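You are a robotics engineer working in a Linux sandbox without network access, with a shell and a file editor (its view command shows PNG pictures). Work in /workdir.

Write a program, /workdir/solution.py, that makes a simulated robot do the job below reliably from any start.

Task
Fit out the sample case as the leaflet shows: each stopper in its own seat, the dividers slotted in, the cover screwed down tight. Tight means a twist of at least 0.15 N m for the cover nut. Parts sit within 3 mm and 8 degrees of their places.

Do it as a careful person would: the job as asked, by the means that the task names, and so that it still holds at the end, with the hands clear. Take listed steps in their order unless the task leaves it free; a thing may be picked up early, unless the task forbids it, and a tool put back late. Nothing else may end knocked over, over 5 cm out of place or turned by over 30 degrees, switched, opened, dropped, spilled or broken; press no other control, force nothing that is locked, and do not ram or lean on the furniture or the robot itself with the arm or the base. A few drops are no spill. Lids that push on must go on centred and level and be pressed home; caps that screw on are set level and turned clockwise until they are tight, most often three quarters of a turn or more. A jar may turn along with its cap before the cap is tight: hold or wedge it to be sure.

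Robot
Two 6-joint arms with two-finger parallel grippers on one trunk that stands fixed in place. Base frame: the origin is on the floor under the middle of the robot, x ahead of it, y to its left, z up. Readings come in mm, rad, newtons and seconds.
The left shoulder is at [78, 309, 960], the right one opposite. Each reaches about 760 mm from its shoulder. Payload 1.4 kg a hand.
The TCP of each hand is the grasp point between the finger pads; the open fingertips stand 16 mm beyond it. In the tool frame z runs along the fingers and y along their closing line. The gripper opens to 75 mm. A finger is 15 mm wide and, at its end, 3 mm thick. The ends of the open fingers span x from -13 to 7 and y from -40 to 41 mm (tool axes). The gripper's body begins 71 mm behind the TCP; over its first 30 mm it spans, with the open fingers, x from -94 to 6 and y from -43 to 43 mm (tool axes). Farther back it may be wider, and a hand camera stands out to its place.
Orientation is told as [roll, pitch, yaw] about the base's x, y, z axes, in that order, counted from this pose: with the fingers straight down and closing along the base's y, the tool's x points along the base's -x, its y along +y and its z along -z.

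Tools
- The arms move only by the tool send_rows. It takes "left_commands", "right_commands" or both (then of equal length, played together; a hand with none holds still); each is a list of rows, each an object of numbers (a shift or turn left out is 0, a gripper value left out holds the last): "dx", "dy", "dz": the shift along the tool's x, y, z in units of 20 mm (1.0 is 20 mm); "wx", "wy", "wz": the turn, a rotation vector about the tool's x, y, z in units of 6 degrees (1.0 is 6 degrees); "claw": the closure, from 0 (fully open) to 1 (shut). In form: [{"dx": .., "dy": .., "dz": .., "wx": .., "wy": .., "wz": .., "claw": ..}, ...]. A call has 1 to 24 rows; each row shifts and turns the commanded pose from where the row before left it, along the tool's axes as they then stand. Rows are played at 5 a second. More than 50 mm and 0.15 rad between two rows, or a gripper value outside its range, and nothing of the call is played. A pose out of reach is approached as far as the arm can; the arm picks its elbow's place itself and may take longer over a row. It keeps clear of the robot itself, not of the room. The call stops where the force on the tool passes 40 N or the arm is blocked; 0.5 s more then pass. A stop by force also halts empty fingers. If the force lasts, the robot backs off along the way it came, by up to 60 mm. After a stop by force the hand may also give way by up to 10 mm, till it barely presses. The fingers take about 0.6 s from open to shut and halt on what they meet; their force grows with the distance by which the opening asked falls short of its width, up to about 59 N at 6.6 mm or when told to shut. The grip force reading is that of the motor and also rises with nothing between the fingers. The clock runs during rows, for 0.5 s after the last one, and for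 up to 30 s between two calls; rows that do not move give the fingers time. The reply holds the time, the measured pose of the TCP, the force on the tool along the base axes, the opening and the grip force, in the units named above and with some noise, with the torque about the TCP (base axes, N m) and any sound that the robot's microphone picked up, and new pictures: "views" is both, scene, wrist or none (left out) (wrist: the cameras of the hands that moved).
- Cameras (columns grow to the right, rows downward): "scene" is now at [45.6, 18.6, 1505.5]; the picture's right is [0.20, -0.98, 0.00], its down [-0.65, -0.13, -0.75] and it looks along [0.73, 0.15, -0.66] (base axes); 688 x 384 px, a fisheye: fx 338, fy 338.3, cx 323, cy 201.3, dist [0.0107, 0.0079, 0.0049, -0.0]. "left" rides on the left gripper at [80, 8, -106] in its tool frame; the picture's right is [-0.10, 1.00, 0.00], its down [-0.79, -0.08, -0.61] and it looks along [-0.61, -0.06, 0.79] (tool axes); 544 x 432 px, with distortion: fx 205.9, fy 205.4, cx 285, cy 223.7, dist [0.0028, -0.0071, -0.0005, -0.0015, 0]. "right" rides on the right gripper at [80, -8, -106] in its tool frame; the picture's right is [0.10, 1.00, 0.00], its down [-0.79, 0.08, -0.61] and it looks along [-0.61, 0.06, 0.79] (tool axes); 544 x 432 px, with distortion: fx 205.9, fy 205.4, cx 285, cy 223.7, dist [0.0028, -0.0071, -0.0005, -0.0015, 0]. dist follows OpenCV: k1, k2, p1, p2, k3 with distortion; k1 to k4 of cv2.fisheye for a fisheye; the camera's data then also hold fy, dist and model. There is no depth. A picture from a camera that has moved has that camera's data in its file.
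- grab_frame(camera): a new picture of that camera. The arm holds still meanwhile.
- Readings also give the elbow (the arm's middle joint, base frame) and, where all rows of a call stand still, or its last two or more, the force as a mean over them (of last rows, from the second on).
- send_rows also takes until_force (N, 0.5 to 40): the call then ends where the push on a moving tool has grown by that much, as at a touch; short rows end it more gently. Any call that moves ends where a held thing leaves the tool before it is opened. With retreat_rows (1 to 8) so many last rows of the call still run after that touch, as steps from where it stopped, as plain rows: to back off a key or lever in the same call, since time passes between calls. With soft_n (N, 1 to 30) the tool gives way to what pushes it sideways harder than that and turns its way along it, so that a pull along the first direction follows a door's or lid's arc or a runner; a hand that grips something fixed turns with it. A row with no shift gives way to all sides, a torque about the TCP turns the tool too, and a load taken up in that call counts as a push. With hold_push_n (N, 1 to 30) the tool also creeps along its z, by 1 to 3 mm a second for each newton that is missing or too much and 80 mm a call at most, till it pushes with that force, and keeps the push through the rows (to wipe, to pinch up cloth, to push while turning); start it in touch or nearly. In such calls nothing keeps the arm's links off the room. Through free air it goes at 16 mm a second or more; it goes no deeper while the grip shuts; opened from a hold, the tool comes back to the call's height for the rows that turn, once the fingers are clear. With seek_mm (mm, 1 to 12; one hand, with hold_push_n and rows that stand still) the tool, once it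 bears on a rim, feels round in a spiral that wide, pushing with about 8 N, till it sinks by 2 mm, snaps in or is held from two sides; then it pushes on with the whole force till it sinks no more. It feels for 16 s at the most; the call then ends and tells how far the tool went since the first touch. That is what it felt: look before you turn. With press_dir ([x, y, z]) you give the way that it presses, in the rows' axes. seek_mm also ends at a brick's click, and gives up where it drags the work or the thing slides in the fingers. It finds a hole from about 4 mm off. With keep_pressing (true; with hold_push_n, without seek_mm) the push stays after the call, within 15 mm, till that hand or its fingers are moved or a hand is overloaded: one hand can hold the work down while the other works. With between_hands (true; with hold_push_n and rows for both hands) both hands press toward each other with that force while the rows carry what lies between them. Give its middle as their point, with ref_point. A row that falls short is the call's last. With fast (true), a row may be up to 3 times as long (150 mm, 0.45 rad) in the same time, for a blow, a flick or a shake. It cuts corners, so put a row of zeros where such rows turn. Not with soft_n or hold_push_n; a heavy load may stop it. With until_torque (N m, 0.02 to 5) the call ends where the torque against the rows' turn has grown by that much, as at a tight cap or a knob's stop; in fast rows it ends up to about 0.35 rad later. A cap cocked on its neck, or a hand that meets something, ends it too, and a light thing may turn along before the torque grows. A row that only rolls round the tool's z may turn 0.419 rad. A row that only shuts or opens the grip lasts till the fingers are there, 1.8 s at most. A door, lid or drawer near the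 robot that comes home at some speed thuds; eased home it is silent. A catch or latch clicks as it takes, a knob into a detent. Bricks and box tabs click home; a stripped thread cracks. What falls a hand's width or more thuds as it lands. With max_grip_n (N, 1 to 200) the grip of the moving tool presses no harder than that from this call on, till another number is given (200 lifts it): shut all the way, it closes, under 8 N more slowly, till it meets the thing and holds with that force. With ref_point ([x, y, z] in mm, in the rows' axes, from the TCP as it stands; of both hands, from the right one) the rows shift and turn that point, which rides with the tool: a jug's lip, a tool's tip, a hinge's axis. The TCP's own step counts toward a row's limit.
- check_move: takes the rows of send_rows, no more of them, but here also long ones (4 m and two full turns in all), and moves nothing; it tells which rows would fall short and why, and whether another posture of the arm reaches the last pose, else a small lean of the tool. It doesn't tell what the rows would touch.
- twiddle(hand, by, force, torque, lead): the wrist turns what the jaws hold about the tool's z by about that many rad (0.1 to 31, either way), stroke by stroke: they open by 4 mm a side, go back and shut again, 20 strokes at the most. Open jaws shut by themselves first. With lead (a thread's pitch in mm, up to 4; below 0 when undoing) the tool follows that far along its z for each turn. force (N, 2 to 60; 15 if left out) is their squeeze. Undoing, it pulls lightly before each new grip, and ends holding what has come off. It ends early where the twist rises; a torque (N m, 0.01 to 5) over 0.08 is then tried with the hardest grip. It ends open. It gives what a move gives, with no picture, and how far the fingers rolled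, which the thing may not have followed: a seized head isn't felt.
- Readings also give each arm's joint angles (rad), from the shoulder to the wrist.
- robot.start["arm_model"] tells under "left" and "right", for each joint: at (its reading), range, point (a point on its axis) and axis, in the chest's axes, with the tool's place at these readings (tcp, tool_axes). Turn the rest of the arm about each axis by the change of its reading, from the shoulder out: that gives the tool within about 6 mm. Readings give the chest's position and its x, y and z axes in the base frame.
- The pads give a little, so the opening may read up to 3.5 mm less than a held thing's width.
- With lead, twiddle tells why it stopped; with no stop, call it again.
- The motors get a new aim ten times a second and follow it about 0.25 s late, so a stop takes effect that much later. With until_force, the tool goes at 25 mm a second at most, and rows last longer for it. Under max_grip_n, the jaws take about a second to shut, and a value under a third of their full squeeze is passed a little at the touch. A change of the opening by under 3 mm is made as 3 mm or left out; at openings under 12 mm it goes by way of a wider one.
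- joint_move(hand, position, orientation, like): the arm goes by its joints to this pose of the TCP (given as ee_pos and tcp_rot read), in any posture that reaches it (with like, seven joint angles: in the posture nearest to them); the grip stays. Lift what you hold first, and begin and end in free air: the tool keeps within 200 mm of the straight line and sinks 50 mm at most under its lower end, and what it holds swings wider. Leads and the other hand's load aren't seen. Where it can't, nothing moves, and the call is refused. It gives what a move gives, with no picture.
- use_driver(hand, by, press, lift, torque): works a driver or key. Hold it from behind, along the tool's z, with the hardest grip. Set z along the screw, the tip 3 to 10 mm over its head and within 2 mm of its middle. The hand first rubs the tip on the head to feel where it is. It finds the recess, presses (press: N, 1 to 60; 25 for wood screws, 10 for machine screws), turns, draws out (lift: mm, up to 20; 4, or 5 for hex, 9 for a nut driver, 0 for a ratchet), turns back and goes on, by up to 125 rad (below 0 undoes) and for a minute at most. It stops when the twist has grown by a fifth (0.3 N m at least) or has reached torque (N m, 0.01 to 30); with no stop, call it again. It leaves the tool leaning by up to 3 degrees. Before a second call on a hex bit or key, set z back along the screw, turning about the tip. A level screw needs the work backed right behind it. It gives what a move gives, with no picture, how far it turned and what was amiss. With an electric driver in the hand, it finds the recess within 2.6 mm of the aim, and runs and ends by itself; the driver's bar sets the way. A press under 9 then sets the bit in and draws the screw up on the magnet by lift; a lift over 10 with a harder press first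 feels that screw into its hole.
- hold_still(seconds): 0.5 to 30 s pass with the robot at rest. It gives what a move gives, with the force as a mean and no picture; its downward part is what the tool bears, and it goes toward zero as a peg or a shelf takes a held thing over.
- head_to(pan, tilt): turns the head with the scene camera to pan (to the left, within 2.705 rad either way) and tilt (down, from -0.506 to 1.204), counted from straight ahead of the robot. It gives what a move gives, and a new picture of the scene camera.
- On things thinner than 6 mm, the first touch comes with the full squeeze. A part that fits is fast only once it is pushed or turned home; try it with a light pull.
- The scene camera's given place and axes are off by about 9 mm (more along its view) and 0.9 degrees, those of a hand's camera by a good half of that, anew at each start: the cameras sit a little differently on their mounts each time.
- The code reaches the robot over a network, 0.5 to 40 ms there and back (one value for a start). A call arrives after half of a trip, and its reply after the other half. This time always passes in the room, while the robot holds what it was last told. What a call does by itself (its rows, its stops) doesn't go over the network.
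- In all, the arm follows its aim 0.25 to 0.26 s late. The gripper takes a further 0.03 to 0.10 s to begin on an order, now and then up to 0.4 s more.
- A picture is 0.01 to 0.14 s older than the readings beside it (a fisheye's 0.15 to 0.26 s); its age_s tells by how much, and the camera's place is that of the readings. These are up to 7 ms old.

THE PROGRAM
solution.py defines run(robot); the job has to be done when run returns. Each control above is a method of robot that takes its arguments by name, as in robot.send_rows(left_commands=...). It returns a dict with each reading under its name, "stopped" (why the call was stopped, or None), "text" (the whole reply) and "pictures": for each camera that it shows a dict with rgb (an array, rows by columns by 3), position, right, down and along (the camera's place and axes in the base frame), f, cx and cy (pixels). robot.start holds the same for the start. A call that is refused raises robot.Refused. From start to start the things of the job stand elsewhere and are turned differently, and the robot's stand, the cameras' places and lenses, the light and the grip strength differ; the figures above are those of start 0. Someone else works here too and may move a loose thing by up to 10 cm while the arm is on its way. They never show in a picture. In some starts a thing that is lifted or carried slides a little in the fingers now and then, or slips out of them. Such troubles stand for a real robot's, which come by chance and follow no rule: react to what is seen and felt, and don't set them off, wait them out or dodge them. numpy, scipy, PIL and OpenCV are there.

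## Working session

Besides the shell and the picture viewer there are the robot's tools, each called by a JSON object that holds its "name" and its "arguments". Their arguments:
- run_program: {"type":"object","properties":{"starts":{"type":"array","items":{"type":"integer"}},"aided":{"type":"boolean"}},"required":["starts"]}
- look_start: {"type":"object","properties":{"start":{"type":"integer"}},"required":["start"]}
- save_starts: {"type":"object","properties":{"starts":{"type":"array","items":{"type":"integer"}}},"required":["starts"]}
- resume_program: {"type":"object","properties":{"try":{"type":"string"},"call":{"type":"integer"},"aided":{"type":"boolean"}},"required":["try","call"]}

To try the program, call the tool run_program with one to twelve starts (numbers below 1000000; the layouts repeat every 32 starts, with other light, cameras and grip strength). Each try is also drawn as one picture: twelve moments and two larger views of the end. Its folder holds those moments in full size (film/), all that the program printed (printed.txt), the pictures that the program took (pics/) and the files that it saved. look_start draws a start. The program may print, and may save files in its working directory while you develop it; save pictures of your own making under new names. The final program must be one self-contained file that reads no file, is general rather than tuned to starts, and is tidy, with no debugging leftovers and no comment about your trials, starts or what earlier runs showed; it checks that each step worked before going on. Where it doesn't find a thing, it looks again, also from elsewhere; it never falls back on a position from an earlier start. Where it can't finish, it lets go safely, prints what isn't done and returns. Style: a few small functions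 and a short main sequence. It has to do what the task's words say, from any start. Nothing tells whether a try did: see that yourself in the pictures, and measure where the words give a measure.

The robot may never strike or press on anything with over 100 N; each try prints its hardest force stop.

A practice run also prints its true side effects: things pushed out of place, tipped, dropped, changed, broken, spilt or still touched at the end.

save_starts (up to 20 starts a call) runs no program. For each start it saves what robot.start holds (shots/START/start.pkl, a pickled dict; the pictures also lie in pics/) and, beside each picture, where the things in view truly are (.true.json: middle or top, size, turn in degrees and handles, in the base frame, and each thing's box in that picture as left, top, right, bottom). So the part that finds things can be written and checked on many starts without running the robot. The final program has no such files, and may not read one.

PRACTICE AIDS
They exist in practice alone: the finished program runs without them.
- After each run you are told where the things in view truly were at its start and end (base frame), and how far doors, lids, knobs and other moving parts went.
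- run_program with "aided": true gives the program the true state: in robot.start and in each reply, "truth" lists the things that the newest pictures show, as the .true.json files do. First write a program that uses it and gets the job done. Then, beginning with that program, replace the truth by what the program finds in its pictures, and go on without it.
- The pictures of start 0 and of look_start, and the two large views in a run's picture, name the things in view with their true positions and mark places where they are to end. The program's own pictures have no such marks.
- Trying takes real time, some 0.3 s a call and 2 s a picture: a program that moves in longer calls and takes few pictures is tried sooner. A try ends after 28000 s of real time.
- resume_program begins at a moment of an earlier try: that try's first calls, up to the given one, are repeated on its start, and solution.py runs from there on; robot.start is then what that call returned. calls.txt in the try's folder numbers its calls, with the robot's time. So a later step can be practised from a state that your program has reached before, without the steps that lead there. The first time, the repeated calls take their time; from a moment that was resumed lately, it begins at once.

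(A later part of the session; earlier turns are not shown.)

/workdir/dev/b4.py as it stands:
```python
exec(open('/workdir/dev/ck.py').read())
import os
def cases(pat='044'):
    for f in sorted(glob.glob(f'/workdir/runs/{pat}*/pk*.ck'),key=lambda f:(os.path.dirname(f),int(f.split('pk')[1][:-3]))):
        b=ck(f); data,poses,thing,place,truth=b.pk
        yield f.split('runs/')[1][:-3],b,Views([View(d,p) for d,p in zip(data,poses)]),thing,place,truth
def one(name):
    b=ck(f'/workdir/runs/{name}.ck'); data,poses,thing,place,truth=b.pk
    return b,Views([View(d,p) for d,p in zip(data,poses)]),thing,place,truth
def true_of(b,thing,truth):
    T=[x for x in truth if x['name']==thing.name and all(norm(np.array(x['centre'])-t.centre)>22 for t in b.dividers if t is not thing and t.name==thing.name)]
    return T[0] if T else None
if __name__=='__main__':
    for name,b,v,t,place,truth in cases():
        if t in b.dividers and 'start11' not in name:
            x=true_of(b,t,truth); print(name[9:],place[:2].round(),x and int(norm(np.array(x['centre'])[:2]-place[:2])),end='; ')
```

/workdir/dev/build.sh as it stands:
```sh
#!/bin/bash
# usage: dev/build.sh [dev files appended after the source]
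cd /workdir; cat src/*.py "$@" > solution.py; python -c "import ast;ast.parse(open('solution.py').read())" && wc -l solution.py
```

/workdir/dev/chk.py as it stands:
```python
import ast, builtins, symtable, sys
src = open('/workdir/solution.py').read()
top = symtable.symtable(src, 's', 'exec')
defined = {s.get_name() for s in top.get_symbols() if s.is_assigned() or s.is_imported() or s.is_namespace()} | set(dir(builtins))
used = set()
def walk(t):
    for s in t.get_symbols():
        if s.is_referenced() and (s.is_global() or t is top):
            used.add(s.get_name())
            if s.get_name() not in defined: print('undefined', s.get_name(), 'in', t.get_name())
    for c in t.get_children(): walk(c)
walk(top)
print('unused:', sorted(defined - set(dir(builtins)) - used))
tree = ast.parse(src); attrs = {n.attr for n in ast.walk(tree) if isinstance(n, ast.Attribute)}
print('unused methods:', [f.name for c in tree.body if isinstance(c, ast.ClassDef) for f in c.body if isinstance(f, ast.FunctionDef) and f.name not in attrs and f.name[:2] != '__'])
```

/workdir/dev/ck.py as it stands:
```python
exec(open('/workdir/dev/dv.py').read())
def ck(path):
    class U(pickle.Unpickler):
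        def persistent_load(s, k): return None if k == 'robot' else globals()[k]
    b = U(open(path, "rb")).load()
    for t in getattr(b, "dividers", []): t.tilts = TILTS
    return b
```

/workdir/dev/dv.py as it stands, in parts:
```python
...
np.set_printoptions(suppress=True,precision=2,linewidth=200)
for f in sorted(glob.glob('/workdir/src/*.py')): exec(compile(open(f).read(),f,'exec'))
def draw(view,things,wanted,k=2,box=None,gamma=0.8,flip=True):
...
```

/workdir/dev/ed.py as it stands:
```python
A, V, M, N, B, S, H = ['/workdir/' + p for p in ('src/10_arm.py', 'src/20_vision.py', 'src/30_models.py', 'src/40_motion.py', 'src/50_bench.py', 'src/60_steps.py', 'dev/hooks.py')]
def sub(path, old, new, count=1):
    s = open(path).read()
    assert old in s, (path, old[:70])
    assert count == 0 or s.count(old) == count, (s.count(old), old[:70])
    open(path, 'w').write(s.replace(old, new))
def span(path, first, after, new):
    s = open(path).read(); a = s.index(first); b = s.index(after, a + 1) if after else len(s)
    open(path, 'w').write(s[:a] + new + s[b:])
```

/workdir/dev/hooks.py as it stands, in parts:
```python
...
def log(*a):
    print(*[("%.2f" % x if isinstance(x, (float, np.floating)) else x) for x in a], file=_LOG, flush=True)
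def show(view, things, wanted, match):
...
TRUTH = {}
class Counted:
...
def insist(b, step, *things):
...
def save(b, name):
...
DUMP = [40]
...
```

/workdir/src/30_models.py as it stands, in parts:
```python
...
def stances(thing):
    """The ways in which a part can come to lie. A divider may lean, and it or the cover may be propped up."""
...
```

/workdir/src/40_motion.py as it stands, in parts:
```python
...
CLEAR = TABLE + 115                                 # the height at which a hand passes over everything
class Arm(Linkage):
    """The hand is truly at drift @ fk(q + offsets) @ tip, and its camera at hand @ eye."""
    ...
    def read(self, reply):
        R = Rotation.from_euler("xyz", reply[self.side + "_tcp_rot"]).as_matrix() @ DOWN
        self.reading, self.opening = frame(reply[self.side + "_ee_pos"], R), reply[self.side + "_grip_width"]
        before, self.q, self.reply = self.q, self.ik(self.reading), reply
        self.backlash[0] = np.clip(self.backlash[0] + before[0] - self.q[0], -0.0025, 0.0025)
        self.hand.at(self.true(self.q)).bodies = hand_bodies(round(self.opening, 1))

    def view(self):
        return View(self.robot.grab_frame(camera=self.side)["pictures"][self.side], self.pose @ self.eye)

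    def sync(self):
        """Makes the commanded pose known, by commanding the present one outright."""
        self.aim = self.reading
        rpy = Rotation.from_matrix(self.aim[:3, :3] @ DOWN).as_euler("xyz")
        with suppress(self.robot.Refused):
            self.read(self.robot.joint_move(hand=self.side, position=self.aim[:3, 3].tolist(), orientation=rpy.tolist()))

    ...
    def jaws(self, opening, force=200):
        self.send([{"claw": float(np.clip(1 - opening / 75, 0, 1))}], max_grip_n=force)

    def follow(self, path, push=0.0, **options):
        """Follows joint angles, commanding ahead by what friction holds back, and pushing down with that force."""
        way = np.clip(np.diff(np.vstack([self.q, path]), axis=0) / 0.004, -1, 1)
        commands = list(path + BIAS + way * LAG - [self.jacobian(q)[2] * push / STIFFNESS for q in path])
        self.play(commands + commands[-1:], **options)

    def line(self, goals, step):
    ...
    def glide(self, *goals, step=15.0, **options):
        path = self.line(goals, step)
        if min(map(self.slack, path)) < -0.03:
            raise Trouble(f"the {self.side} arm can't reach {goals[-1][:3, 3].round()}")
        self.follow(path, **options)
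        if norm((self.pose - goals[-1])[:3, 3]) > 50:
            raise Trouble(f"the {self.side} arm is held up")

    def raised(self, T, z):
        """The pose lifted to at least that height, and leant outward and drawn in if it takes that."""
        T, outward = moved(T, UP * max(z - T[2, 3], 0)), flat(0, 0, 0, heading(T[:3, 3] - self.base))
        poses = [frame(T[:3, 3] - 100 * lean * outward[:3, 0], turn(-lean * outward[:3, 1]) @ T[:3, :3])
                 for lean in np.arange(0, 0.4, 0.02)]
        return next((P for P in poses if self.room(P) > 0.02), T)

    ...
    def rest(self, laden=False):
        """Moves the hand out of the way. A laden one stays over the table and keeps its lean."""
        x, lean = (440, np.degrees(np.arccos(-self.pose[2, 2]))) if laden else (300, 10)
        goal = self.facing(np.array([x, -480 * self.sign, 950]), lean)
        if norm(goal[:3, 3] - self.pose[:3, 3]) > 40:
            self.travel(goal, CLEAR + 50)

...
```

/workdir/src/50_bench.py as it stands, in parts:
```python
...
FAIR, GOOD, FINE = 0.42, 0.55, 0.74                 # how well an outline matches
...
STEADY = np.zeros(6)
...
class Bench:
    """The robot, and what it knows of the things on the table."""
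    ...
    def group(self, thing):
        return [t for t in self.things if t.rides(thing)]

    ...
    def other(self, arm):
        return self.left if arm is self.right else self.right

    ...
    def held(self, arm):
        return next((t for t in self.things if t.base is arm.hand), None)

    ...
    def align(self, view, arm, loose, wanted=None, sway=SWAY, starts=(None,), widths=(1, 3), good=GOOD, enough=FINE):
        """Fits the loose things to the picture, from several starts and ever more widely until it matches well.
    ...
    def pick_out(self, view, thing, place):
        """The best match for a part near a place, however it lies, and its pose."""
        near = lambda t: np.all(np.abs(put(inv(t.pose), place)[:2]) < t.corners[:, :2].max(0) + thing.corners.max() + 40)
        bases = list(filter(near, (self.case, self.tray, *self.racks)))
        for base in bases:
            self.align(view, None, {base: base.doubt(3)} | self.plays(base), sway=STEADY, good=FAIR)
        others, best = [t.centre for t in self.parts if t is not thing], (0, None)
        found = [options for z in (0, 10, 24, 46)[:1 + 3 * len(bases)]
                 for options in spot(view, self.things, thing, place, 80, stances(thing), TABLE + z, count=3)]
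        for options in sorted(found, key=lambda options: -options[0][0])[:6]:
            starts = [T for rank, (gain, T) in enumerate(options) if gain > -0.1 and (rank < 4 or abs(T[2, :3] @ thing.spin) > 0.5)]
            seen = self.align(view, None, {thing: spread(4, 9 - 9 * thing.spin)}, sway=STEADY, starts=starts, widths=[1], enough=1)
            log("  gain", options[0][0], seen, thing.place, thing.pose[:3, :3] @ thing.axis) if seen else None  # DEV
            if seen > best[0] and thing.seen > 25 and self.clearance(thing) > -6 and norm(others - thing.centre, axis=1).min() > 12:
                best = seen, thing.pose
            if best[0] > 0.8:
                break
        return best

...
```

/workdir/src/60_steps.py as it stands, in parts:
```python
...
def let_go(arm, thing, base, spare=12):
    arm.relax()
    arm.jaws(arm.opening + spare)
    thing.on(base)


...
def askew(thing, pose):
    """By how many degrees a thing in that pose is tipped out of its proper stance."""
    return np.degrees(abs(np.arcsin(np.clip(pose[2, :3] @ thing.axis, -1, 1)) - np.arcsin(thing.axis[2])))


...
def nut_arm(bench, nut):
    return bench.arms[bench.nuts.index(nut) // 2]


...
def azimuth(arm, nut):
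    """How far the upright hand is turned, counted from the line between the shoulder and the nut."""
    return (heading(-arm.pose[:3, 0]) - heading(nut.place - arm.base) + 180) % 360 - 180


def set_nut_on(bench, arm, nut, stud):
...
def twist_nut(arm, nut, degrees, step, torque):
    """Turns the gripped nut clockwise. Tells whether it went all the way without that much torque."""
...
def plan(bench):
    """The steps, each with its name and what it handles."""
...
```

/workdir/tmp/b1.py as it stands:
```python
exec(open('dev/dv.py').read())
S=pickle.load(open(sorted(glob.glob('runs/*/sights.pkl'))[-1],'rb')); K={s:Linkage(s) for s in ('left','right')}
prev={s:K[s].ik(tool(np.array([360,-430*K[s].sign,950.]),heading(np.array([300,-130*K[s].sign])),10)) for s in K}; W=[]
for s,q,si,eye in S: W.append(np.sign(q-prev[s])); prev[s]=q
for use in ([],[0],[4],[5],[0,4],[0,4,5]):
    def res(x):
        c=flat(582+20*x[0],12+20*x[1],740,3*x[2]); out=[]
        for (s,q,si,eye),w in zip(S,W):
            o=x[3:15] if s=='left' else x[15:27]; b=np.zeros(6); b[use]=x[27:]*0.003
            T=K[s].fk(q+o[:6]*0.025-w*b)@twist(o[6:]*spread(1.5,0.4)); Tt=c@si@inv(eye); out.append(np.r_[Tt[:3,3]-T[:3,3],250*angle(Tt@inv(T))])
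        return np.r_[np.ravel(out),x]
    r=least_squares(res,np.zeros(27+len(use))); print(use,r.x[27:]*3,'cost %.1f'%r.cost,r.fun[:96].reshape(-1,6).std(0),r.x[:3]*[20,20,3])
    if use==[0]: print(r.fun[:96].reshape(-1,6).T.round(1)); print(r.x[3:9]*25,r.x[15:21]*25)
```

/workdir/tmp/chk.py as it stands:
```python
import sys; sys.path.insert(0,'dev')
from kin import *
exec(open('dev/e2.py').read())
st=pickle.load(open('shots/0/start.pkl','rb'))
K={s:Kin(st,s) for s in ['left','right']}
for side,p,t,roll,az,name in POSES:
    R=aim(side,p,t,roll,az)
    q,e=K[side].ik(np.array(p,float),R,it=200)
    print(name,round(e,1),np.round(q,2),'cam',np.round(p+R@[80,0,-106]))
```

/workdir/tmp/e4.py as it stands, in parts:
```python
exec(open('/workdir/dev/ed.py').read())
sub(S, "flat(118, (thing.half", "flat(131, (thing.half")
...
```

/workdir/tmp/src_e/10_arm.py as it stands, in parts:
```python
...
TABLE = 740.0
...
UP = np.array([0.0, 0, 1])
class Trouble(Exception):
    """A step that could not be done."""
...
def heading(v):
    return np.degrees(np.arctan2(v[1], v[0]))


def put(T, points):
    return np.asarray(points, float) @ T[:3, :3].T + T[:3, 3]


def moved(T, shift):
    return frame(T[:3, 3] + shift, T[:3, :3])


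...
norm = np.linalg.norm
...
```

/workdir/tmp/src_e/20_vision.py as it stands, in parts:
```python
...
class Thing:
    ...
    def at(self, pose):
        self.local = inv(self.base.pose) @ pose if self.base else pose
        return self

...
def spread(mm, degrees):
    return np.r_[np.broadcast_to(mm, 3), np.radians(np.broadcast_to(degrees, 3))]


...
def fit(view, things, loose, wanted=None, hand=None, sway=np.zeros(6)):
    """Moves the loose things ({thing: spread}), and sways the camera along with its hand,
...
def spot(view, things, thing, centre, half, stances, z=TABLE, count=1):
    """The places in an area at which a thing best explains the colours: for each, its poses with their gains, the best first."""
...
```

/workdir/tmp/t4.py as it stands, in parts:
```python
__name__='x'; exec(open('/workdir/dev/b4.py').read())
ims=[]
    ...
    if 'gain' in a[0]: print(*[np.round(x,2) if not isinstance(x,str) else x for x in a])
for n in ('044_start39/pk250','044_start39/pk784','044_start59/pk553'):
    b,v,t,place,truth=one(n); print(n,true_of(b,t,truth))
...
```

View /workdir/tmp/a.png

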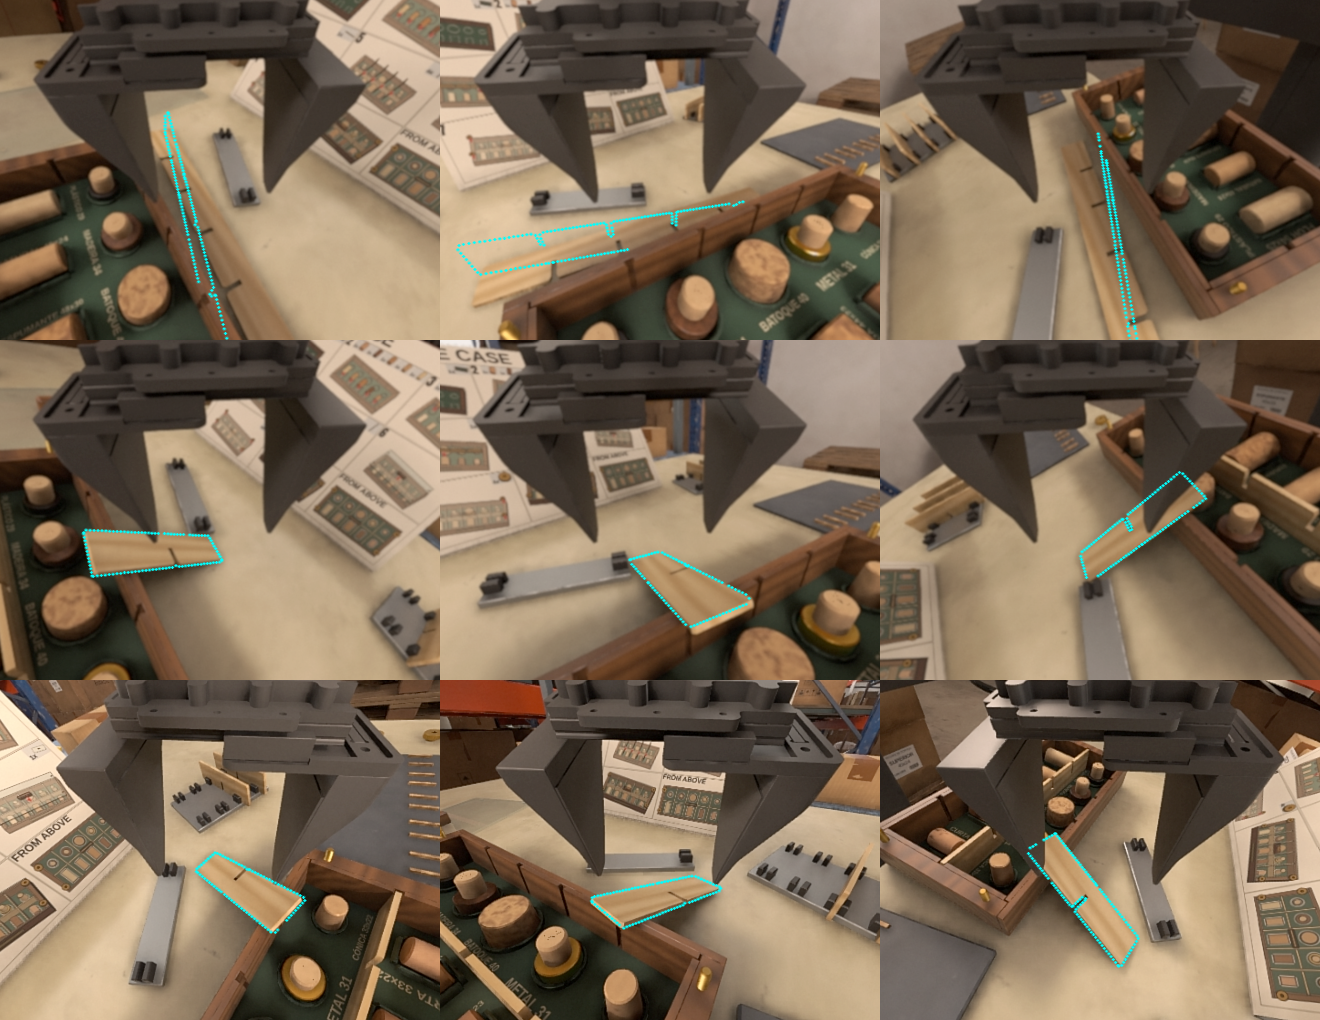

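```bash
cd /workdir && cat > tmp/t5.py <<'EOF'
__name__='x'; exec(open('/workdir/dev/b4.py').read())
b,v,t,place,truth=one('044_start39/pk250'); print(place, b.case.place, [x['centre'] for x in truth if 'case' in x['name']])
for z in (0,10):
  for options in spot(v,b.things,t,place,80,stances(t),TABLE+z,count=3):
    for g,T in options[:3]:
        t.at(T); m=fit(v,b.things,{t:spread(4,9)}); c=t.centre; h=heading(t.pose[:3,1]); m2=fit(v,b.things,{t:spread(4,3)})
        t.at(T); m3=fit(v,b.things,{t:spread(4,(3,9,3))})
        print(z,round(g,2),put(T,t.middle).round(),round(heading(T[:3,1])),T[2,:3].round(1),'->',round(m,2),round(m2,2),round(m3,2),c.round(),round(h))
EOF
time python tmp/t5.py
```

```text
[535.    40.   759.31] [418.33   5.14 740.  ] [[425.0, -5.0, 770.0]]
0 0.07 [555.  50. 742.] 80 [-1.  0.  0.] -> 0.33 0.32 0.32 [556.  50. 745.] 78
0 0.04 [550.  45. 755.] 80 [0.6 0.  0.8] -> 0.32 0.5 0.27 [552.  48. 740.] 77
0 -0.04 [550.  45. 755.] 80 [-0.6  0.   0.8] -> 0.15 0.19 0.18 [556.  46. 748.] 78
0 0.04 [550.  25. 742.] 80 [-1.  0.  0.] -> 0.21 0.22 0.17 [551.  24. 746.] 78
0 0.01 [545.  15. 755.] 80 [0.6 0.  0.8] -> 0.09 0.22 0.16 [544.  16. 745.] 78
0 -0.06 [545.  25. 755.] 80 [-0.6  0.   0.8] -> 0.13 0.14 0.15 [550.  24. 751.] 77
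0 0.03 [545.   0. 742.] 80 [-1.  0.  0.] -> 0.2 0.19 0.2 [545.  -2. 743.] 78
0 0.0 [540. -15. 755.] 80 [0.6 0.  0.8] -> 0.2 0.19 0.21 [539. -18. 756.] 77
0 -0.05 [530. -15. 755.] 70 [0.6 0.  0.8] -> 0.12 0.15 0.22 [533. -21. 757.] 76
10 -0.0 [550.  50. 752.] 80 [-1.  0.  0.] -> 0.32 0.32 0.32 [556.  50. 747.] 78
10 -0.07 [545.  40. 752.] 70 [-1.  0.  0.] -> 0.24 0.3 0.24 [555.  43. 748.] 78
10 -0.07 [540.  30. 765.] 70 [0.6 0.  0.8] -> 0.15 0.2 0.11 [549.  23. 747.] 77
10 -0.03 [545.  25. 752.] 80 [-1.  0.  0.] -> 0.22 0.22 0.22 [551.  24. 748.] 78
10 -0.07 [535.  10. 765.] 70 [0.6 0.  0.8] -> 0.12 0.15 0.11 [542.   3. 763.] 76
10 -0.07 [535.   5. 752.] 70 [-1.  0.  0.] -> 0.21 0.21 0.21 [546.   4. 749.] 78
10 -0.04 [555.  75. 752.] 80 [-1.  0.  0.] -> 0.2 0.21 0.21 [561.  72. 748.] 78
10 -0.09 [545.  75. 765.] 80 [0.6 0.  0.8] -> 0.08 0.12 0.14 [547.  78. 767.] 72
10 -0.11 [560.  75. 752.] 70 [-1.  0.  0.] -> 0.21 0.21 0.2 [562.  77. 747.] 78
real	0m14.963s
user	0m24.562s
sys	0m0.207s
```

```bash
cd /workdir && cat > tmp/e.py <<'EOF'
exec(open('dev/ed.py').read())
sub(B,'''            seen = self.align(view, None, {thing: spread(4, 9 - 9 * thing.spin)}, sway=STEADY, starts=starts, widths=[1], enough=1)
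''','''            if seen := self.align(view, None, loose, sway=STEADY, starts=starts, widths=[1], good=0.25, enough=1):
                seen = self.align(view, None, loose, sway=STEADY, widths=(0.4, 0.8), good=seen) or seen
''')
sub(B,"if seen > best[0] and thing.seen > 25","if seen > max(best[0], least) and thing.seen > 25")
sub(B,'''        found = [options for z in (0, 10, 24, 46)''','''        loose, least = {thing: spread(4, 9 - 9 * thing.spin)}, GOOD if thing in self.small_things else FAIR
        found = [options for z in (0, 10, 24, 46)''')
sub(B,"thing.axis) if seen else None  # DEV","thing.axis) if seen > least else None  # DEV")
EOF
python tmp/e.py; cat > tmp/t6.py <<'EOF'
__name__='x'; exec(open('/workdir/dev/b4.py').read())
k=int(sys.argv[1])
for i,(name,b,v,t,place,truth) in enumerate(cases()):
    if i%2!=k or t not in b.dividers or 'start11' in name: continue
    x=true_of(b,t,truth); s,p=b.pick_out(v,t,place)
    c=[y['centre'] for y in truth if 'case' in y['name']]; off=b.case.place[:2]-c[0][:2] if c else 0
    print(name[9:],'d',x and int(norm(np.array(x['centre'])[:2]+off-place[:2])),'m %.2f'%s,'err',s and x and (put(p,t.middle)-np.r_[off+np.zeros(2),0]-x['centre']).round(),flush=True)
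EOF
export OMP_NUM_THREADS=1 OPENBLAS_NUM_THREADS=1; (timeout 550 python tmp/t6.py 0 > tmp/o0 2>&1 & timeout 550 python tmp/t6.py 1 > tmp/o1 2>&1; wait); cat tmp/o0 tmp/o1 | tr -s ' ' | tr '\n' ';'
```

```text
13/pk397 d 16 m 0.75 err [1. 2. 0.];39/pk250 d 14 m 0.00 err 0;39/pk305 d 24 m 0.00 err 0;39/pk362 d 54 m 0.50 err [-0. 3. 2.];39/pk422 d 16 m 0.54 err [4. 4. 2.];39/pk478 d 30 m 0.54 err [3. 3. 3.];39/pk583 d 3 m 0.68 err [0. 4. 1.];39/pk729 d 34 m 0.82 err [1. 2. 1.];39/pk784 d 17 m 0.65 err [3. 2. 2.];39/pk838 d 22 m 0.53 err [8. 5. 6.];39/pk893 d 11 m 0.48 err [9. 5. 5.];39/pk948 d 51 m 0.65 err [5. 4. 4.];39/pk1010 d 34 m 0.82 err [-0. 2. 2.];39/pk1062 d 48 m 0.65 err [5. 4. 4.];39/pk1120 d 13 m 0.56 err [3. 4. 3.];39/pk1174 d 35 m 0.66 err [2. 3. 3.];39/pk1232 d 31 m 0.75 err [1. 2. 2.];39/pk1290 d 34 m 0.79 err [-0. 2. 2.];39/pk1342 d 42 m 0.65 err [4. 3. 4.];39/pk1401 d 13 m 0.55 err [ 3. -0. -3.];39/pk1453 d 35 m 0.61 err [4. 5. 4.];39/pk1511 d 59 m 0.75 err [1. 2. 2.];39/pk1572 d 34 m 0.81 err [0. 2. 1.];39/pk1623 d 47 m 0.61 err [7. 5. 4.];39/pk1694 d 2 m 0.75 err [5. 2. 0.];59/pk351 d 109 m 0.00 err 0;59/pk553 d 13 m 0.63 err [-2. -2. 1.];59/pk587 d 39 m 0.44 err [-50. 12. -9.];59/pk610 d 67 m 0.00 err 0;59/pk639 d 34 m 0.72 err [ 1. -4. 1.];59/pk668 d 53 m 0.00 err 0;59/pk690 d 12 m 0.59 err [-2. -2. 1.];59/pk726 d 39 m 0.00 err 0;59/pk748 d 67 m 0.42 err [-47. 74. 11.];59/pk779 d 35 m 0.78 err [-1. -3. 1.];59/pk806 d 12 m 0.62 err [-2. -2. -0.];59/pk827 d 12 m 0.71 err [-1. -3. 0.];59/pk866 d 39 m 0.46 err [-46. 73. 13.];59/pk884 d 67 m 0.00 err 0;59/pk918 d 33 m 0.75 err [ 2. -3. 1.];59/pk950 d 11 m 0.65 err [-2. -2. -1.];59/pk971 d 28 m 0.00 err 0;59/pk1005 d 1 m 0.68 err [-1. -2. -0.];59/pk1025 d 21 m 0.58 err [-2. -3. -1.];59/pk1091 d 12 m 0.65 err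 [ 0. -2. 2.];59/pk1149 d 35 m 0.80 err [ 0. -3. 1.];59/pk1193 d 19 m 0.58 err [ 1. -3. -0.];59/pk1249 d 8 m 0.71 err [ 2. -2. -0.];59/pk1298 d 21 m 0.59 err [ 3. -3. -0.];13/pk250 d 23 m 0.75 err [1. 1. 0.];13/pk366 d 16 m 0.80 err [-1. 0. 1.];13/pk462 d 32 m 0.71 err [-0. -1. 1.];39/pk277 d 16 m 0.55 err [4. 4. 2.];39/pk333 d 30 m 0.00 err 0;39/pk395 d 14 m 0.00 err 0;39/pk450 d 24 m 0.00 err 0;39/pk507 d 53 m 0.59 err [-0. 2. 1.];39/pk563 d 19 m 0.61 err [0. 4. 1.];39/pk700 d 36 m 0.67 err [3. 4. 3.];39/pk757 d 12 m 0.51 err [0. 3. 3.];39/pk812 d 31 m 0.83 err [1. 2. 1.];39/pk867 d 34 m 0.79 err [0. 2. 2.];39/pk922 d 42 m 0.64 err [4. 3. 3.];39/pk981 d 22 m 0.55 err [7. 5. 5.];39/pk1033 d 10 m 0.50 err [8. 5. 4.];39/pk1091 d 31 m 0.82 err [1. 2. 1.];39/pk1148 d 33 m 0.75 err [1. 2. 2.];39/pk1203 d 17 m 0.63 err [3. 2. 2.];39/pk1262 d 22 m 0.55 err [6. 4. 4.];39/pk1313 d 10 m 0.52 err [8. 5. 5.];39/pk1368 d 51 m 0.63 err [5. 4. 3.];39/pk1429 d 34 m 0.77 err [1. 2. 1.];39/pk1482 d 19 m 0.67 err [4. 4. 2.];39/pk1544 d 22 m 0.55 err [7. 5. 6.];39/pk1594 d 11 m 0.47 err [8. 5. 4.];39/pk1652 d 41 m 0.64 err [6. 4. 4.];59/pk247 d 2 m 0.65 err [-3. -1. -3.];59/pk356 d 11 m 0.69 err [ 1. -1. -2.];59/pk568 d 33 m 0.66 err [ 2. -3. 0.];59/pk603 d 11 m 0.65 err [-1. -2. -1.];59/pk624 d 28 m 0.00 err 0;59/pk657 d 1 m 0.60 err [-2. -2. 1.];59/pk677 d 21 m 0.56 err [-2. -3. -1.];59/pk712 d 35 m 0.79 err [-2. -2. 1.];59/pk741 d 11 m 0.68 err [-1. -2. -0.];59/pk761 d 12 m 0.54 err [-2. -2. 1.];59/pk793 d 39 m 0.00 err 0;59/pk813 d 67 m 0.00 err 0;59/pk847 d 33 m 0.68 err [ 2. -3. -0.];59/pk878 d 11 m 0.65 err [-2. -2. -0.];59/pk897 d 12 m 0.66 err [ 0. -3. 1.];59/pk935 d 39 m 0.00 err 0;59/pk957 d 67 m 0.00 err 0;59/pk987 d 33 m 0.74 err [ 2. -3. 0.];59/pk1016 d 53 m 0.00 err 0;59/pk1049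 d 4 m 0.70 err [-4. 0. 3.];59/pk1120 d 18 m 0.60 err [ 1. -3. 1.];59/pk1168 d 7 m 0.66 err [ 1. -2. 0.];59/pk1220 d 32 m 0.67 err [ 2. -3. 0.];59/pk1276 d 9 m 0.60 err [ 3. -2. 1.];59/pk1321 d 18 m 0.65 err [ 4. -3. -1.];
```

```bash
cd /workdir && cat > tmp/e.py <<'EOF'
exec(open('dev/ed.py').read())
sub(B,'''sway=STEADY, good=FAIR)
        others, best =''','''sway=STEADY, good=FAIR)
        for part in view.parts if self.case in bases else ():
            self.align(part, None, {}, self.group(self.case), spread(2, 0.4), widths=[1])
        others, best =''')
EOF
python tmp/e.py; cat > tmp/t6.py <<'EOF'
__name__='x'; exec(open('/workdir/dev/b4.py').read())
k=int(sys.argv[1])
N="39/pk250 39/pk305 39/pk362 39/pk422 39/pk333 39/pk784 39/pk838 39/pk893 39/pk1401 59/pk553 59/pk587 59/pk610 59/pk668 59/pk624 59/pk677 59/pk247 13/pk397 59/pk1193".split()
for name in N[k::2]:
    b,v,t,place,truth=one('044_start'+name)
    x=true_of(b,t,truth); s,p=b.pick_out(v,t,place)
    c=[y['centre'] for y in truth if 'case' in y['name']]; off=b.case.place[:2]-c[0][:2] if c else 0
    print(name,'m %.2f'%s,'err',s and x and (put(p,t.middle)-np.r_[off+np.zeros(2),0]-x['centre']).round(),flush=True)
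EOF
export OMP_NUM_THREADS=1 OPENBLAS_NUM_THREADS=1; (timeout 550 python tmp/t6.py 0 > tmp/o0 2>&1 & timeout 550 python tmp/t6.py 1 > tmp/o1 2>&1; wait); cat tmp/o0 tmp/o1 | tr -s ' ' | tr '\n' ';'
```

```text
39/pk250 m 0.49 err [-1. 3. 0.];39/pk362 m 0.56 err [-0. 4. 0.];39/pk333 m 0.75 err [-1. 3. 2.];39/pk838 m 0.74 err [0. 2. 1.];39/pk1401 m 0.73 err [0. 2. 1.];59/pk587 m 0.00 err 0;59/pk668 m 0.00 err 0;59/pk677 m 0.82 err [-2. -2. 1.];13/pk397 m 0.80 err [0. 2. 1.];39/pk305 m 0.64 err [-14. -55. 1.];39/pk422 m 0.50 err [-1. 2. -0.];39/pk784 m 0.67 err [0. 3. 1.];39/pk893 m 0.77 err [1. 3. 1.];59/pk553 m 0.83 err [-2. -2. 0.];59/pk610 m 0.00 err 0;59/pk624 m 0.79 err [-2. -2. 0.];59/pk247 m 0.64 err [-3. -1. -3.];59/pk1193 m 0.57 err [ 2. -2. -0.];
```

```bash
cd /workdir && cat > tmp/e.py <<'EOF'
exec(open('dev/ed.py').read())
sub(B,'''        for part in view.parts if self.case in bases else ():
            self.align(part, None, {}, self.group(self.case), spread(2, 0.4), widths=[1])
''','''        for part, base in product(view.parts, bases[:1]):
            self.align(part, None, {}, self.group(base), spread(2, 0.4), widths=[1])
''')
EOF
python tmp/e.py; cat dev/b3.py; ls runs/042_*/pk*.ck 2>/dev/null | wc -l; ls dev
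```

```text
__name__='x'; exec(open('/workdir/dev/b1.py').read())
for k,p in enumerate(cases('042*')):
    b,v,t=bench_of(p); b.cover=[x for x in b.things if x.name=='cover'][0]
    if t.name in('cover nut','long wine cork','jar bung') and k%4: continue
    t0=time.time(); m,P=b.pick_out(v,t,t.place.copy()); s=''
    if m:
        t.at(P)
        if t in b.nuts and abs(P[2,2])>.7: b.tell_side(v,t)
        s='%d %.0f'%(askew(t,t.pose),b.clearance(t))
    print(p[23],p[-7:-4],t.name[:5],'%.2f'%m,s,end=' | ',flush=True)
0
b1.py
b2.py
b3.py
b4.py
ba.py
base.py
build.sh
cal.py
chk.py
ck.py
crop.py
dv.py
e1.py
e2.py
e3.py
e4.py
e5.py
e6.py
e7.py
e8.py
ed.py
full.py
hooks.py
k1.py
k2.py
kin.py
lay.py
lg.sh
lg2.sh
lg3.sh
lg4.sh
m.py
mont.py
old_arm.py
r1.py
r2.py
r3.py
s1.py
s2.py
vis.py
x1.py
x10.py
x2.py
x3.py
x4.py
x5.py
x6.py
x7.py
x8.py
x9.py
x_drop.py
x_pdrop.py
x_ring.py
zoom.py
```

```bash
cd /workdir && cat dev/b1.py | head -20
```

```text
exec(open('/workdir/dev/dv.py').read())
import hashlib
def cases(pattern):
    seen=set()
    for p in sorted(glob.glob('/workdir/runs/'+pattern+'/d*.pkl')):
        d=pickle.load(open(p,'rb'))
        if isinstance(d['pic'],dict) or len(d['pic'])<2: continue
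        name=d['things'][list(d['loose'])[0]][0]
        if name in('case','tray'): continue
        h=hashlib.md5(d['pic'][0]['rgb'].tobytes()).hexdigest()
        if h in seen: continue
        seen.add(h); yield p
def bench_of(p):
    v,T,loose,wanted,hand,sway=undump(p)
    b=Bench.__new__(Bench); b.things=T; g=lambda n:[t for t in T if t.name==n]
    b.case,b.tray=g('case')[0],g('tray')[0]; b.nuts=g('cover nut'); b.small_things=[t for t in T if hasattr(t,'width') and t.name!='cover' and 'divider' not in t.name]
    t=next(iter(loose)); t.astray=True
    return b,v,t
if __name__=='__main__':
  for p in cases('042*'):
```

```bash
cd /workdir && sed -i "s/^    t=next(iter(loose)); t.astray=True/    b.racks=g('long rack')+g('short rack'); b.dividers=[t for t in T if 'divider' in t.name]; b.parts=b.small_things+b.dividers\n&/" dev/b1.py && export OMP_NUM_THREADS=1 OPENBLAS_NUM_THREADS=1; mkdir -p tmp/old && sed 's#/workdir/src/#/workdir/tmp/src_e/#' dev/dv.py > tmp/old/dv.py && sed 's#/workdir/dev/dv.py#/workdir/tmp/old/dv.py#' dev/b1.py > tmp/old/b1.py && sed 's#/workdir/dev/b1.py#/workdir/tmp/old/b1.py#' dev/b3.py > tmp/old/b3.py; (timeout 560 python dev/b3.py > tmp/o0 2>&1 & timeout 560 python tmp/old/b3.py > tmp/o1 2>&1; wait); python - <<'EOF'
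a=[x.split() for x in open('/workdir/tmp/o0').read().split(' | ')];b=[x.split() for x in open('/workdir/tmp/o1').read().split(' | ')]
print(len(a),len(b))
import numpy as np
d=[]
for x,y in zip(a,b):
    if len(x)<4 or len(y)<4: print(x,y); continue
    d.append((float(x[3]),float(y[3])))
    if abs(d[-1][0]-d[-1][1])>.12 or (len(x)>4 and len(y)>4 and abs(float(x[4])-float(y[4]))>15): print(x,y[3:])
print(np.mean(d,0))
EOF
```

```text
41 41Traceback (most recent call last):
  File "<stdin>", line 7, in <module>
ValueError: could not convert string to float: 's'
```

```bash
cd /workdir && python - <<'EOF'
import re,numpy as np
P=lambda f:[(x[:11],[float(v) for v in x[11:].split()]) for x in open(f).read().split(' | ') if x.strip()]
d=[]
for (n,x),(_,y) in zip(P('tmp/o0'),P('tmp/o1')):
    d.append((x[0],y[0]))
    if abs(x[0]-y[0])>.1 or (len(x)>1 and len(y)>1 and abs(x[1]-y[1])>15): print(n,x,y)
print(np.mean(d,0))
EOF
```

```text
8 109 cover [0.86, 14.0, 3.0] [0.69, 1.0, 1.0]
8 210 dark  [0.97, 16.0, 0.0] [0.73, 12.0, 2.0]
8 216 dark  [0.96, 15.0, 0.0] [0.82, 15.0, 0.0]
8 277 wood- [0.93, 115.0, -0.0] [0.83, 111.0, 0.0]
8 290 wood- [0.96, 109.0, 3.0] [0.68, 110.0, 3.0]
8 301 wood- [0.91, 113.0, 1.0] [0.75, 109.0, 3.0]
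8 313 wood- [0.84, 59.0, 2.0] [0.59, 72.0, 3.0]
8 319 wood- [0.57, 91.0, 9.0] [0.0]
8 325 wood- [0.85, 56.0, 0.0] [0.0]
8 326 wood- [0.58, 172.0, 14.0] [0.0]
[0.7455  0.65175]
```

```bash
cd /workdir && cat > dev/x_cdrop.py <<'EOF'

RNG = [None]; DROPS = {}; BENCH = [None]; ARMED = [False]
_travel = Arm.travel
def travel(self, goal, clear=CLEAR, step=35.0):
    b = BENCH[0]; t = b.held(self); rng = RNG[0]
    if ARMED[0] and t is not None and DROPS.get(id(t), 0) < (3 if t is b.cover else 1) and (t is b.cover or rng.random() < 0.4 or step > 20):
        DROPS[id(t)] = DROPS.get(id(t), 0) + 1
        self.drift = np.eye(4); self.sync()
        path = self.line([self.raised(self.pose, clear), self.raised(goal, clear), goal], step)
        self.follow(path[:rng.integers(min(4, len(path)) if t is b.cover else 1, len(path) + 1)])
        log("DROP", t.name, t.place)
        self.jaws(self.opening + 10); self.glide(moved(self.pose, 15 * UP)); self.jaws(0, 10)
        b.robot.hold_still(seconds=2)
        raise Trouble("dropped on purpose")
    return _travel(self, goal, clear, step)
Arm.travel = travel
def spy(b, thing):
    t = [x for x in TRUTH.get("last") or [] if thing.name in x["name"] and ("nut" in x["name"]) == ("nut" in thing.name)]
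    if t:
        x = min(t, key=lambda x: norm(np.array(x["centre"]) - thing.centre)); log(" true", np.array(x["centre"]), "tilt", x["tilt"], "yaw", x["yaw"])
_fs = Bench.find_part
def fs(self, thing, scene):
    v = _fs(self, thing, scene); log(" FOUND", thing.centre.round(), askew(thing, thing.pose), heading(thing.pose[:3, 1])); spy(self, thing); show(v, self.things, [thing], 9); return v
Bench.find_part = fs
_po = Bench.pick_out
def po(self, view, thing, place):
    _N[0] += 1; self.pk = ([v.data for v in view.parts], [v.pose for v in view.parts], thing, place, TRUTH.get("last")); save(self, "pk%03d" % _N[0]); del self.pk
    SAVE[0] = False
    try: return _po(self, view, thing, place)
    finally: SAVE[0] = True
Bench.pick_out = po
def start_nut(bench, nut):
    arm, stud = nut_arm(bench, nut), bench.studs[bench.nuts.index(nut)]
    bench.other(arm).rest()
    set_nut_on(bench, arm, nut, stud)
    twist_nut(arm, nut, azimuth(arm, nut) + 102, 7.9, 0.06)
    let_go(arm, nut, stud, 22)
    arm.glide(moved(arm.pose, 30 * UP))
def main(robot):
    robot = Counted(robot); b = BENCH[0] = Bench(robot); RNG[0] = np.random.default_rng(int(time.time() * 1000) % 100000); DUMP[0] = 0
    for name, step, *things in plan(b)[:6]: insist(b, step, *things)
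    ARMED[0] = True
    if insist(b, put_cover, b.cover):
        for nut in b.nuts:
            if time.time() - _T0 < 1500: insist(b, start_nut, nut)
    log("END", robot.t, "real", int(time.time() - _T0))
EOF
python dev/chk.py; dev/build.sh dev/hooks.py dev/x_cdrop.py
```

```text
unused: ['_run', 'extra', 'load', 'os', 'renew', 'snap', 'truth']
unused methods: []
2189 solution.py
```

{"name": "run_program", "arguments": {"starts": [14,15,16,17], "aided": true}}

```text
start 14: the program ran to its end; ended at 683 s after 449 calls; force stops 0; side effects: none; picture: runs/045_start14/film.png
truly, at the start (base frame, mm): sample case middle [602.0, -10.0, 770.0], turned -93.0 degrees; long wine cork middle [491.0, -425.0, 760.0], turned -90.0 degrees; natural wine cork middle [491.0, -272.0, 760.0], turned -90.0 degrees; fat sparkling cork middle [491.0, -476.0, 763.0], turned -90.0 degrees; dark granule cork middle [491.0, -323.0, 759.0], turned -90.0 degrees; short wine cork middle [491.0, -374.0, 759.0], turned -90.0 degrees; plastic-top stopper middle [563.0, -374.0, 764.0], turned -90.0 degrees; wood-top stopper middle [563.0, -476.0, 765.0], turned -90.0 degrees; jar bung middle [563.0, -272.0, 760.0], turned -90.0 degrees; metal-top stopper middle [563.0, -323.0, 764.0], turned -90.0 degrees; tapered flask cork middle [563.0, -425.0, 764.0], turned -90.0 degrees; long divider middle [743.0, 12.0, 766.0], turned -86.0 degrees; short divider middle [652.0, -310.0, 766.0], turned -64.0 degrees; short divider middle [685.0, -294.0, 766.0], turned -64.0 degrees; short divider middle [717.0, -279.0, 766.0], turned -64.0 degrees; short divider middle [749.0, -263.0, 766.0], turned -64.0 degrees
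truly, at the end (base frame, mm): sample case middle [433.0, 4.0, 770.0], turned -90.0 degrees; fat sparkling cork middle [491.0, -476.0, 763.0], turned -90.0 degrees; wood-top stopper middle [563.0, -476.0, 765.0], turned -90.0 degrees; long divider middle [743.0, 12.0, 766.0], turned -86.0 degrees; short divider middle [685.0, -294.0, 766.0], turned -64.0 degrees; short divider middle [717.0, -279.0, 766.0], turned -64.0 degrees; short divider middle [749.0, -263.0, 766.0], turned -64.0 degrees; case cover middle [443.0, 35.0, 807.0], turned -83.0 degrees; cover nut middle [432.0, 463.0, 746.0], turned -22.0 degrees; cover nut middle [427.0, 538.0, 746.0], turned -87.0 degrees; cover nut middle [420.0, -535.0, 746.0], turned -111.0 degrees; divider holder middle [743.0, 12.0, 750.0], turned -86.0 degrees; stopper board middle [527.0, -374.0, 746.0], turned -90.0 degrees; divider holder middle [701.0, -287.0, 750.0], turned -64.0 degrees
Trouble: the cover nut isn't where it was.
Trouble: the left arm was stopped: stopped in row 8 (left hand): the held thing left the tool; the commanded pose is now the measured one.
The cover nut has fallen out of the fingers.
Trouble: dropped on purpose.
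The cover has fallen out of the fingers.
Trouble: dropped on purpose.
The cover has fallen out of the fingers.
Trouble: the case isn't to be seen.
Trouble: the case isn't to be seen.
Trouble: the case isn't to be seen.
Trouble: the case isn't to be seen.
Trouble: the case isn't to be seen.
Trouble: the case isn't to be seen.

start 15: the program ran to its end; ended at 611 s after 432 calls; force stops 0; side effects: none; picture: runs/045_start15/film.png
truly, at the start (base frame, mm): sample case middle [594.0, 14.0, 770.0], turned -95.0 degrees; long wine cork middle [442.0, -395.0, 760.0], turned -89.0 degrees; natural wine cork middle [440.0, -242.0, 760.0], turned -89.0 degrees; fat sparkling cork middle [443.0, -446.0, 763.0], turned -89.0 degrees; dark granule cork middle [441.0, -293.0, 759.0], turned -89.0 degrees; short wine cork middle [442.0, -344.0, 759.0], turned -89.0 degrees; plastic-top stopper middle [514.0, -343.0, 764.0], turned -89.0 degrees; wood-top stopper middle [515.0, -445.0, 765.0], turned -89.0 degrees; jar bung middle [512.0, -241.0, 760.0], turned -89.0 degrees; metal-top stopper middle [513.0, -292.0, 764.0], turned -89.0 degrees; tapered flask cork middle [514.0, -394.0, 764.0], turned -89.0 degrees; long divider middle [731.0, 50.0, 766.0], turned -95.0 degrees; short divider middle [640.0, -288.0, 766.0], turned -118.0 degrees; short divider middle [672.0, -305.0, 766.0], turned -118.0 degrees; short divider middle [704.0, -322.0, 766.0], turned -118.0 degrees; short divider middle [735.0, -339.0, 766.0], turned -118.0 degrees
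truly, at the end (base frame, mm): sample case middle [594.0, 14.0, 770.0], turned -95.0 degrees; long wine cork middle [442.0, -395.0, 760.0], turned -89.0 degrees; natural wine cork middle [440.0, -242.0, 760.0], turned -89.0 degrees; fat sparkling cork middle [443.0, -446.0, 763.0], turned -89.0 degrees; dark granule cork middle [441.0, -293.0, 759.0], turned -89.0 degrees; short wine cork middle [442.0, -344.0, 759.0], turned -89.0 degrees; plastic-top stopper middle [514.0, -343.0, 764.0], turned -89.0 degrees; wood-top stopper middle [515.0, -445.0, 765.0], turned -89.0 degrees; jar bung middle [512.0, -241.0, 760.0], turned -89.0 degrees; metal-top stopper middle [513.0, -292.0, 764.0], turned -89.0 degrees; tapered flask cork middle [514.0, -394.0, 764.0], turned -89.0 degrees; long divider middle [731.0, 50.0, 766.0], turned -95.0 degrees; short divider middle [640.0, -288.0, 766.0], turned -118.0 degrees; short divider middle [672.0, -305.0, 766.0], turned -118.0 degrees; short divider middle [704.0, -322.0, 766.0], turned -118.0 degrees; short divider middle [735.0, -339.0, 766.0], turned -118.0 degrees
Trouble: the left arm was stopped: stopped in row 8 (left hand): the held thing left the tool; the commanded pose is now the measured one.
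The cover nut has fallen out of the fingers.
Trouble: the right arm can't reach [557.  17. 827.].
Trouble: the right arm can't reach [557.  17. 827.].
Trouble: the right arm can't reach [557.  17. 827.].
Trouble: the right arm can't reach [557.  18. 827.].
Trouble: the right arm can't reach [557.  18. 827.].
Trouble: the right arm can't reach [557.  18. 827.].
Trouble: the right arm can't reach [557.  18. 827.].
Trouble: the right arm can't reach [557.  17. 827.].
Trouble: the left arm can't reach [600.  16. 830.].
Trouble: the left arm can't reach [598.  19. 830.].
Trouble: the left arm can't reach [598.  20. 830.].
Trouble: the left arm can't reach [598.  19. 830.].
Trouble: the left arm can't reach [598.  20. 830.].
Trouble: the left arm can't reach [597.  19. 830.].
Trouble: the left arm can't reach [598.  19. 830.].
Trouble: the left arm can't reach [597.  19. 830.].

start 16: the program ran to its end; ended at 701 s after 437 calls; force stops 0; side effects: none; picture: runs/045_start16/film.png
truly, at the start (base frame, mm): sample case middle [578.0, 9.0, 770.0], turned -97.0 degrees; long wine cork middle [472.0, -396.0, 760.0], turned -96.0 degrees; natural wine cork middle [487.0, -243.0, 760.0], turned -96.0 degrees; fat sparkling cork middle [467.0, -446.0, 763.0], turned -96.0 degrees; dark granule cork middle [482.0, -294.0, 759.0], turned -96.0 degrees; short wine cork middle [477.0, -345.0, 759.0], turned -96.0 degrees; plastic-top stopper middle [549.0, -352.0, 764.0], turned -96.0 degrees; wood-top stopper middle [539.0, -453.0, 765.0], turned -96.0 degrees; jar bung middle [558.0, -250.0, 760.0], turned -96.0 degrees; metal-top stopper middle [554.0, -301.0, 764.0], turned -96.0 degrees; tapered flask cork middle [544.0, -403.0, 764.0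], turned -96.0 degrees; long divider middle [734.0, -48.0, 766.0], turned -96.0 degrees; short divider middle [683.0, -312.0, 766.0], turned -123.0 degrees; short divider middle [713.0, -332.0, 766.0], turned -123.0 degrees; short divider middle [743.0, -351.0, 766.0], turned -123.0 degrees; short divider middle [773.0, -371.0, 766.0], turned -123.0 degrees
truly, at the end (base frame, mm): sample case middle [450.0, 8.0, 770.0], turned -91.0 degrees; long wine cork middle [472.0, -396.0, 760.0], turned -96.0 degrees; natural wine cork middle [487.0, -243.0, 760.0], turned -96.0 degrees; fat sparkling cork middle [467.0, -446.0, 763.0], turned -96.0 degrees; dark granule cork middle [482.0, -294.0, 759.0], turned -96.0 degrees; short wine cork middle [477.0, -345.0, 759.0], turned -96.0 degrees; plastic-top stopper middle [549.0, -352.0, 764.0], turned -96.0 degrees; wood-top stopper middle [539.0, -453.0, 765.0], turned -96.0 degrees; jar bung middle [558.0, -250.0, 760.0], turned -96.0 degrees; metal-top stopper middle [554.0, -301.0, 764.0], turned -96.0 degrees; tapered flask cork middle [544.0, -403.0, 764.0], turned -96.0 degrees; long divider middle [734.0, -48.0, 766.0], turned -96.0 degrees; short divider middle [683.0, -312.0, 766.0], turned -123.0 degrees; short divider middle [713.0, -332.0, 766.0], turned -123.0 degrees; short divider middle [743.0, -351.0, 766.0], turned -123.0 degrees; short divider middle [773.0, -371.0, 766.0], turned -123.0 degrees
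Trouble: the cover nut isn't where it was.
Trouble: dropped on purpose.
The cover has fallen out of the fingers.
Trouble: dropped on purpose.
The cover has fallen out of the fingers.
Trouble: the case isn't to be seen.
Trouble: dropped on purpose.
The cover has fallen out of the fingers.
Trouble: the case isn't to be seen.
Trouble: the case isn't to be seen.
Trouble: the case isn't to be seen.
Trouble: the case isn't to be seen.

start 17: the program ran to its end; ended at 589 s after 381 calls; force stops 0; side effects: none; picture: runs/045_start17/film.png
truly, at the start (base frame, mm): sample case middle [609.0, -7.0, 770.0], turned -91.0 degrees; long wine cork middle [467.0, -425.0, 760.0], turned -95.0 degrees; natural wine cork middle [480.0, -272.0, 760.0], turned -95.0 degrees; fat sparkling cork middle [463.0, -476.0, 763.0], turned -95.0 degrees; dark granule cork middle [476.0, -323.0, 759.0], turned -95.0 degrees; short wine cork middle [472.0, -374.0, 759.0], turned -95.0 degrees; plastic-top stopper middle [543.0, -380.0, 764.0], turned -95.0 degrees; wood-top stopper middle [535.0, -482.0, 765.0], turned -95.0 degrees; jar bung middle [552.0, -278.0, 760.0], turned -95.0 degrees; metal-top stopper middle [548.0, -329.0, 764.0], turned -95.0 degrees; tapered flask cork middle [539.0, -431.0, 764.0], turned -95.0 degrees; long divider middle [732.0, 43.0, 766.0], turned -97.0 degrees; short divider middle [665.0, -343.0, 766.0], turned -64.0 degrees; short divider middle [697.0, -328.0, 766.0], turned -64.0 degrees; short divider middle [729.0, -312.0, 766.0], turned -64.0 degrees; short divider middle [762.0, -296.0, 766.0], turned -64.0 degrees
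truly, at the end (base frame, mm): sample case middle [443.0, -7.0, 770.0], turned -91.0 degrees; fat sparkling cork middle [463.0, -476.0, 763.0], turned -95.0 degrees; wood-top stopper middle [535.0, -482.0, 765.0], turned -95.0 degrees; long divider middle [732.0, 43.0, 766.0], turned -97.0 degrees; short divider middle [697.0, -328.0, 766.0], turned -64.0 degrees; short divider middle [729.0, -312.0, 766.0], turned -64.0 degrees; short divider middle [762.0, -296.0, 766.0], turned -64.0 degrees; case cover middle [474.0, 84.0, 809.0], turned -64.0 degrees; cover nut middle [472.0, 424.0, 746.0], turned -87.0 degrees; cover nut middle [436.0, 489.0, 746.0], turned -86.0 degrees; cover nut middle [414.0, -546.0, 746.0], turned -109.0 degrees; divider holder middle [732.0, 43.0, 750.0], turned -97.0 degrees; stopper board middle [507.0, -377.0, 746.0], turned -95.0 degrees; divider holder middle [713.0, -320.0, 750.0], turned -64.0 degrees
Trouble: the cover nut isn't where it was.
Trouble: dropped on purpose.
The cover has fallen out of the fingers.
Trouble: the case isn't to be seen.
Trouble: the case isn't to be seen.
Trouble: the case isn't to be seen.
Trouble: the case isn't to be seen.
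Trouble: the case isn't to be seen.
Trouble: the case isn't to be seen.
Trouble: the case isn't to be seen.
```

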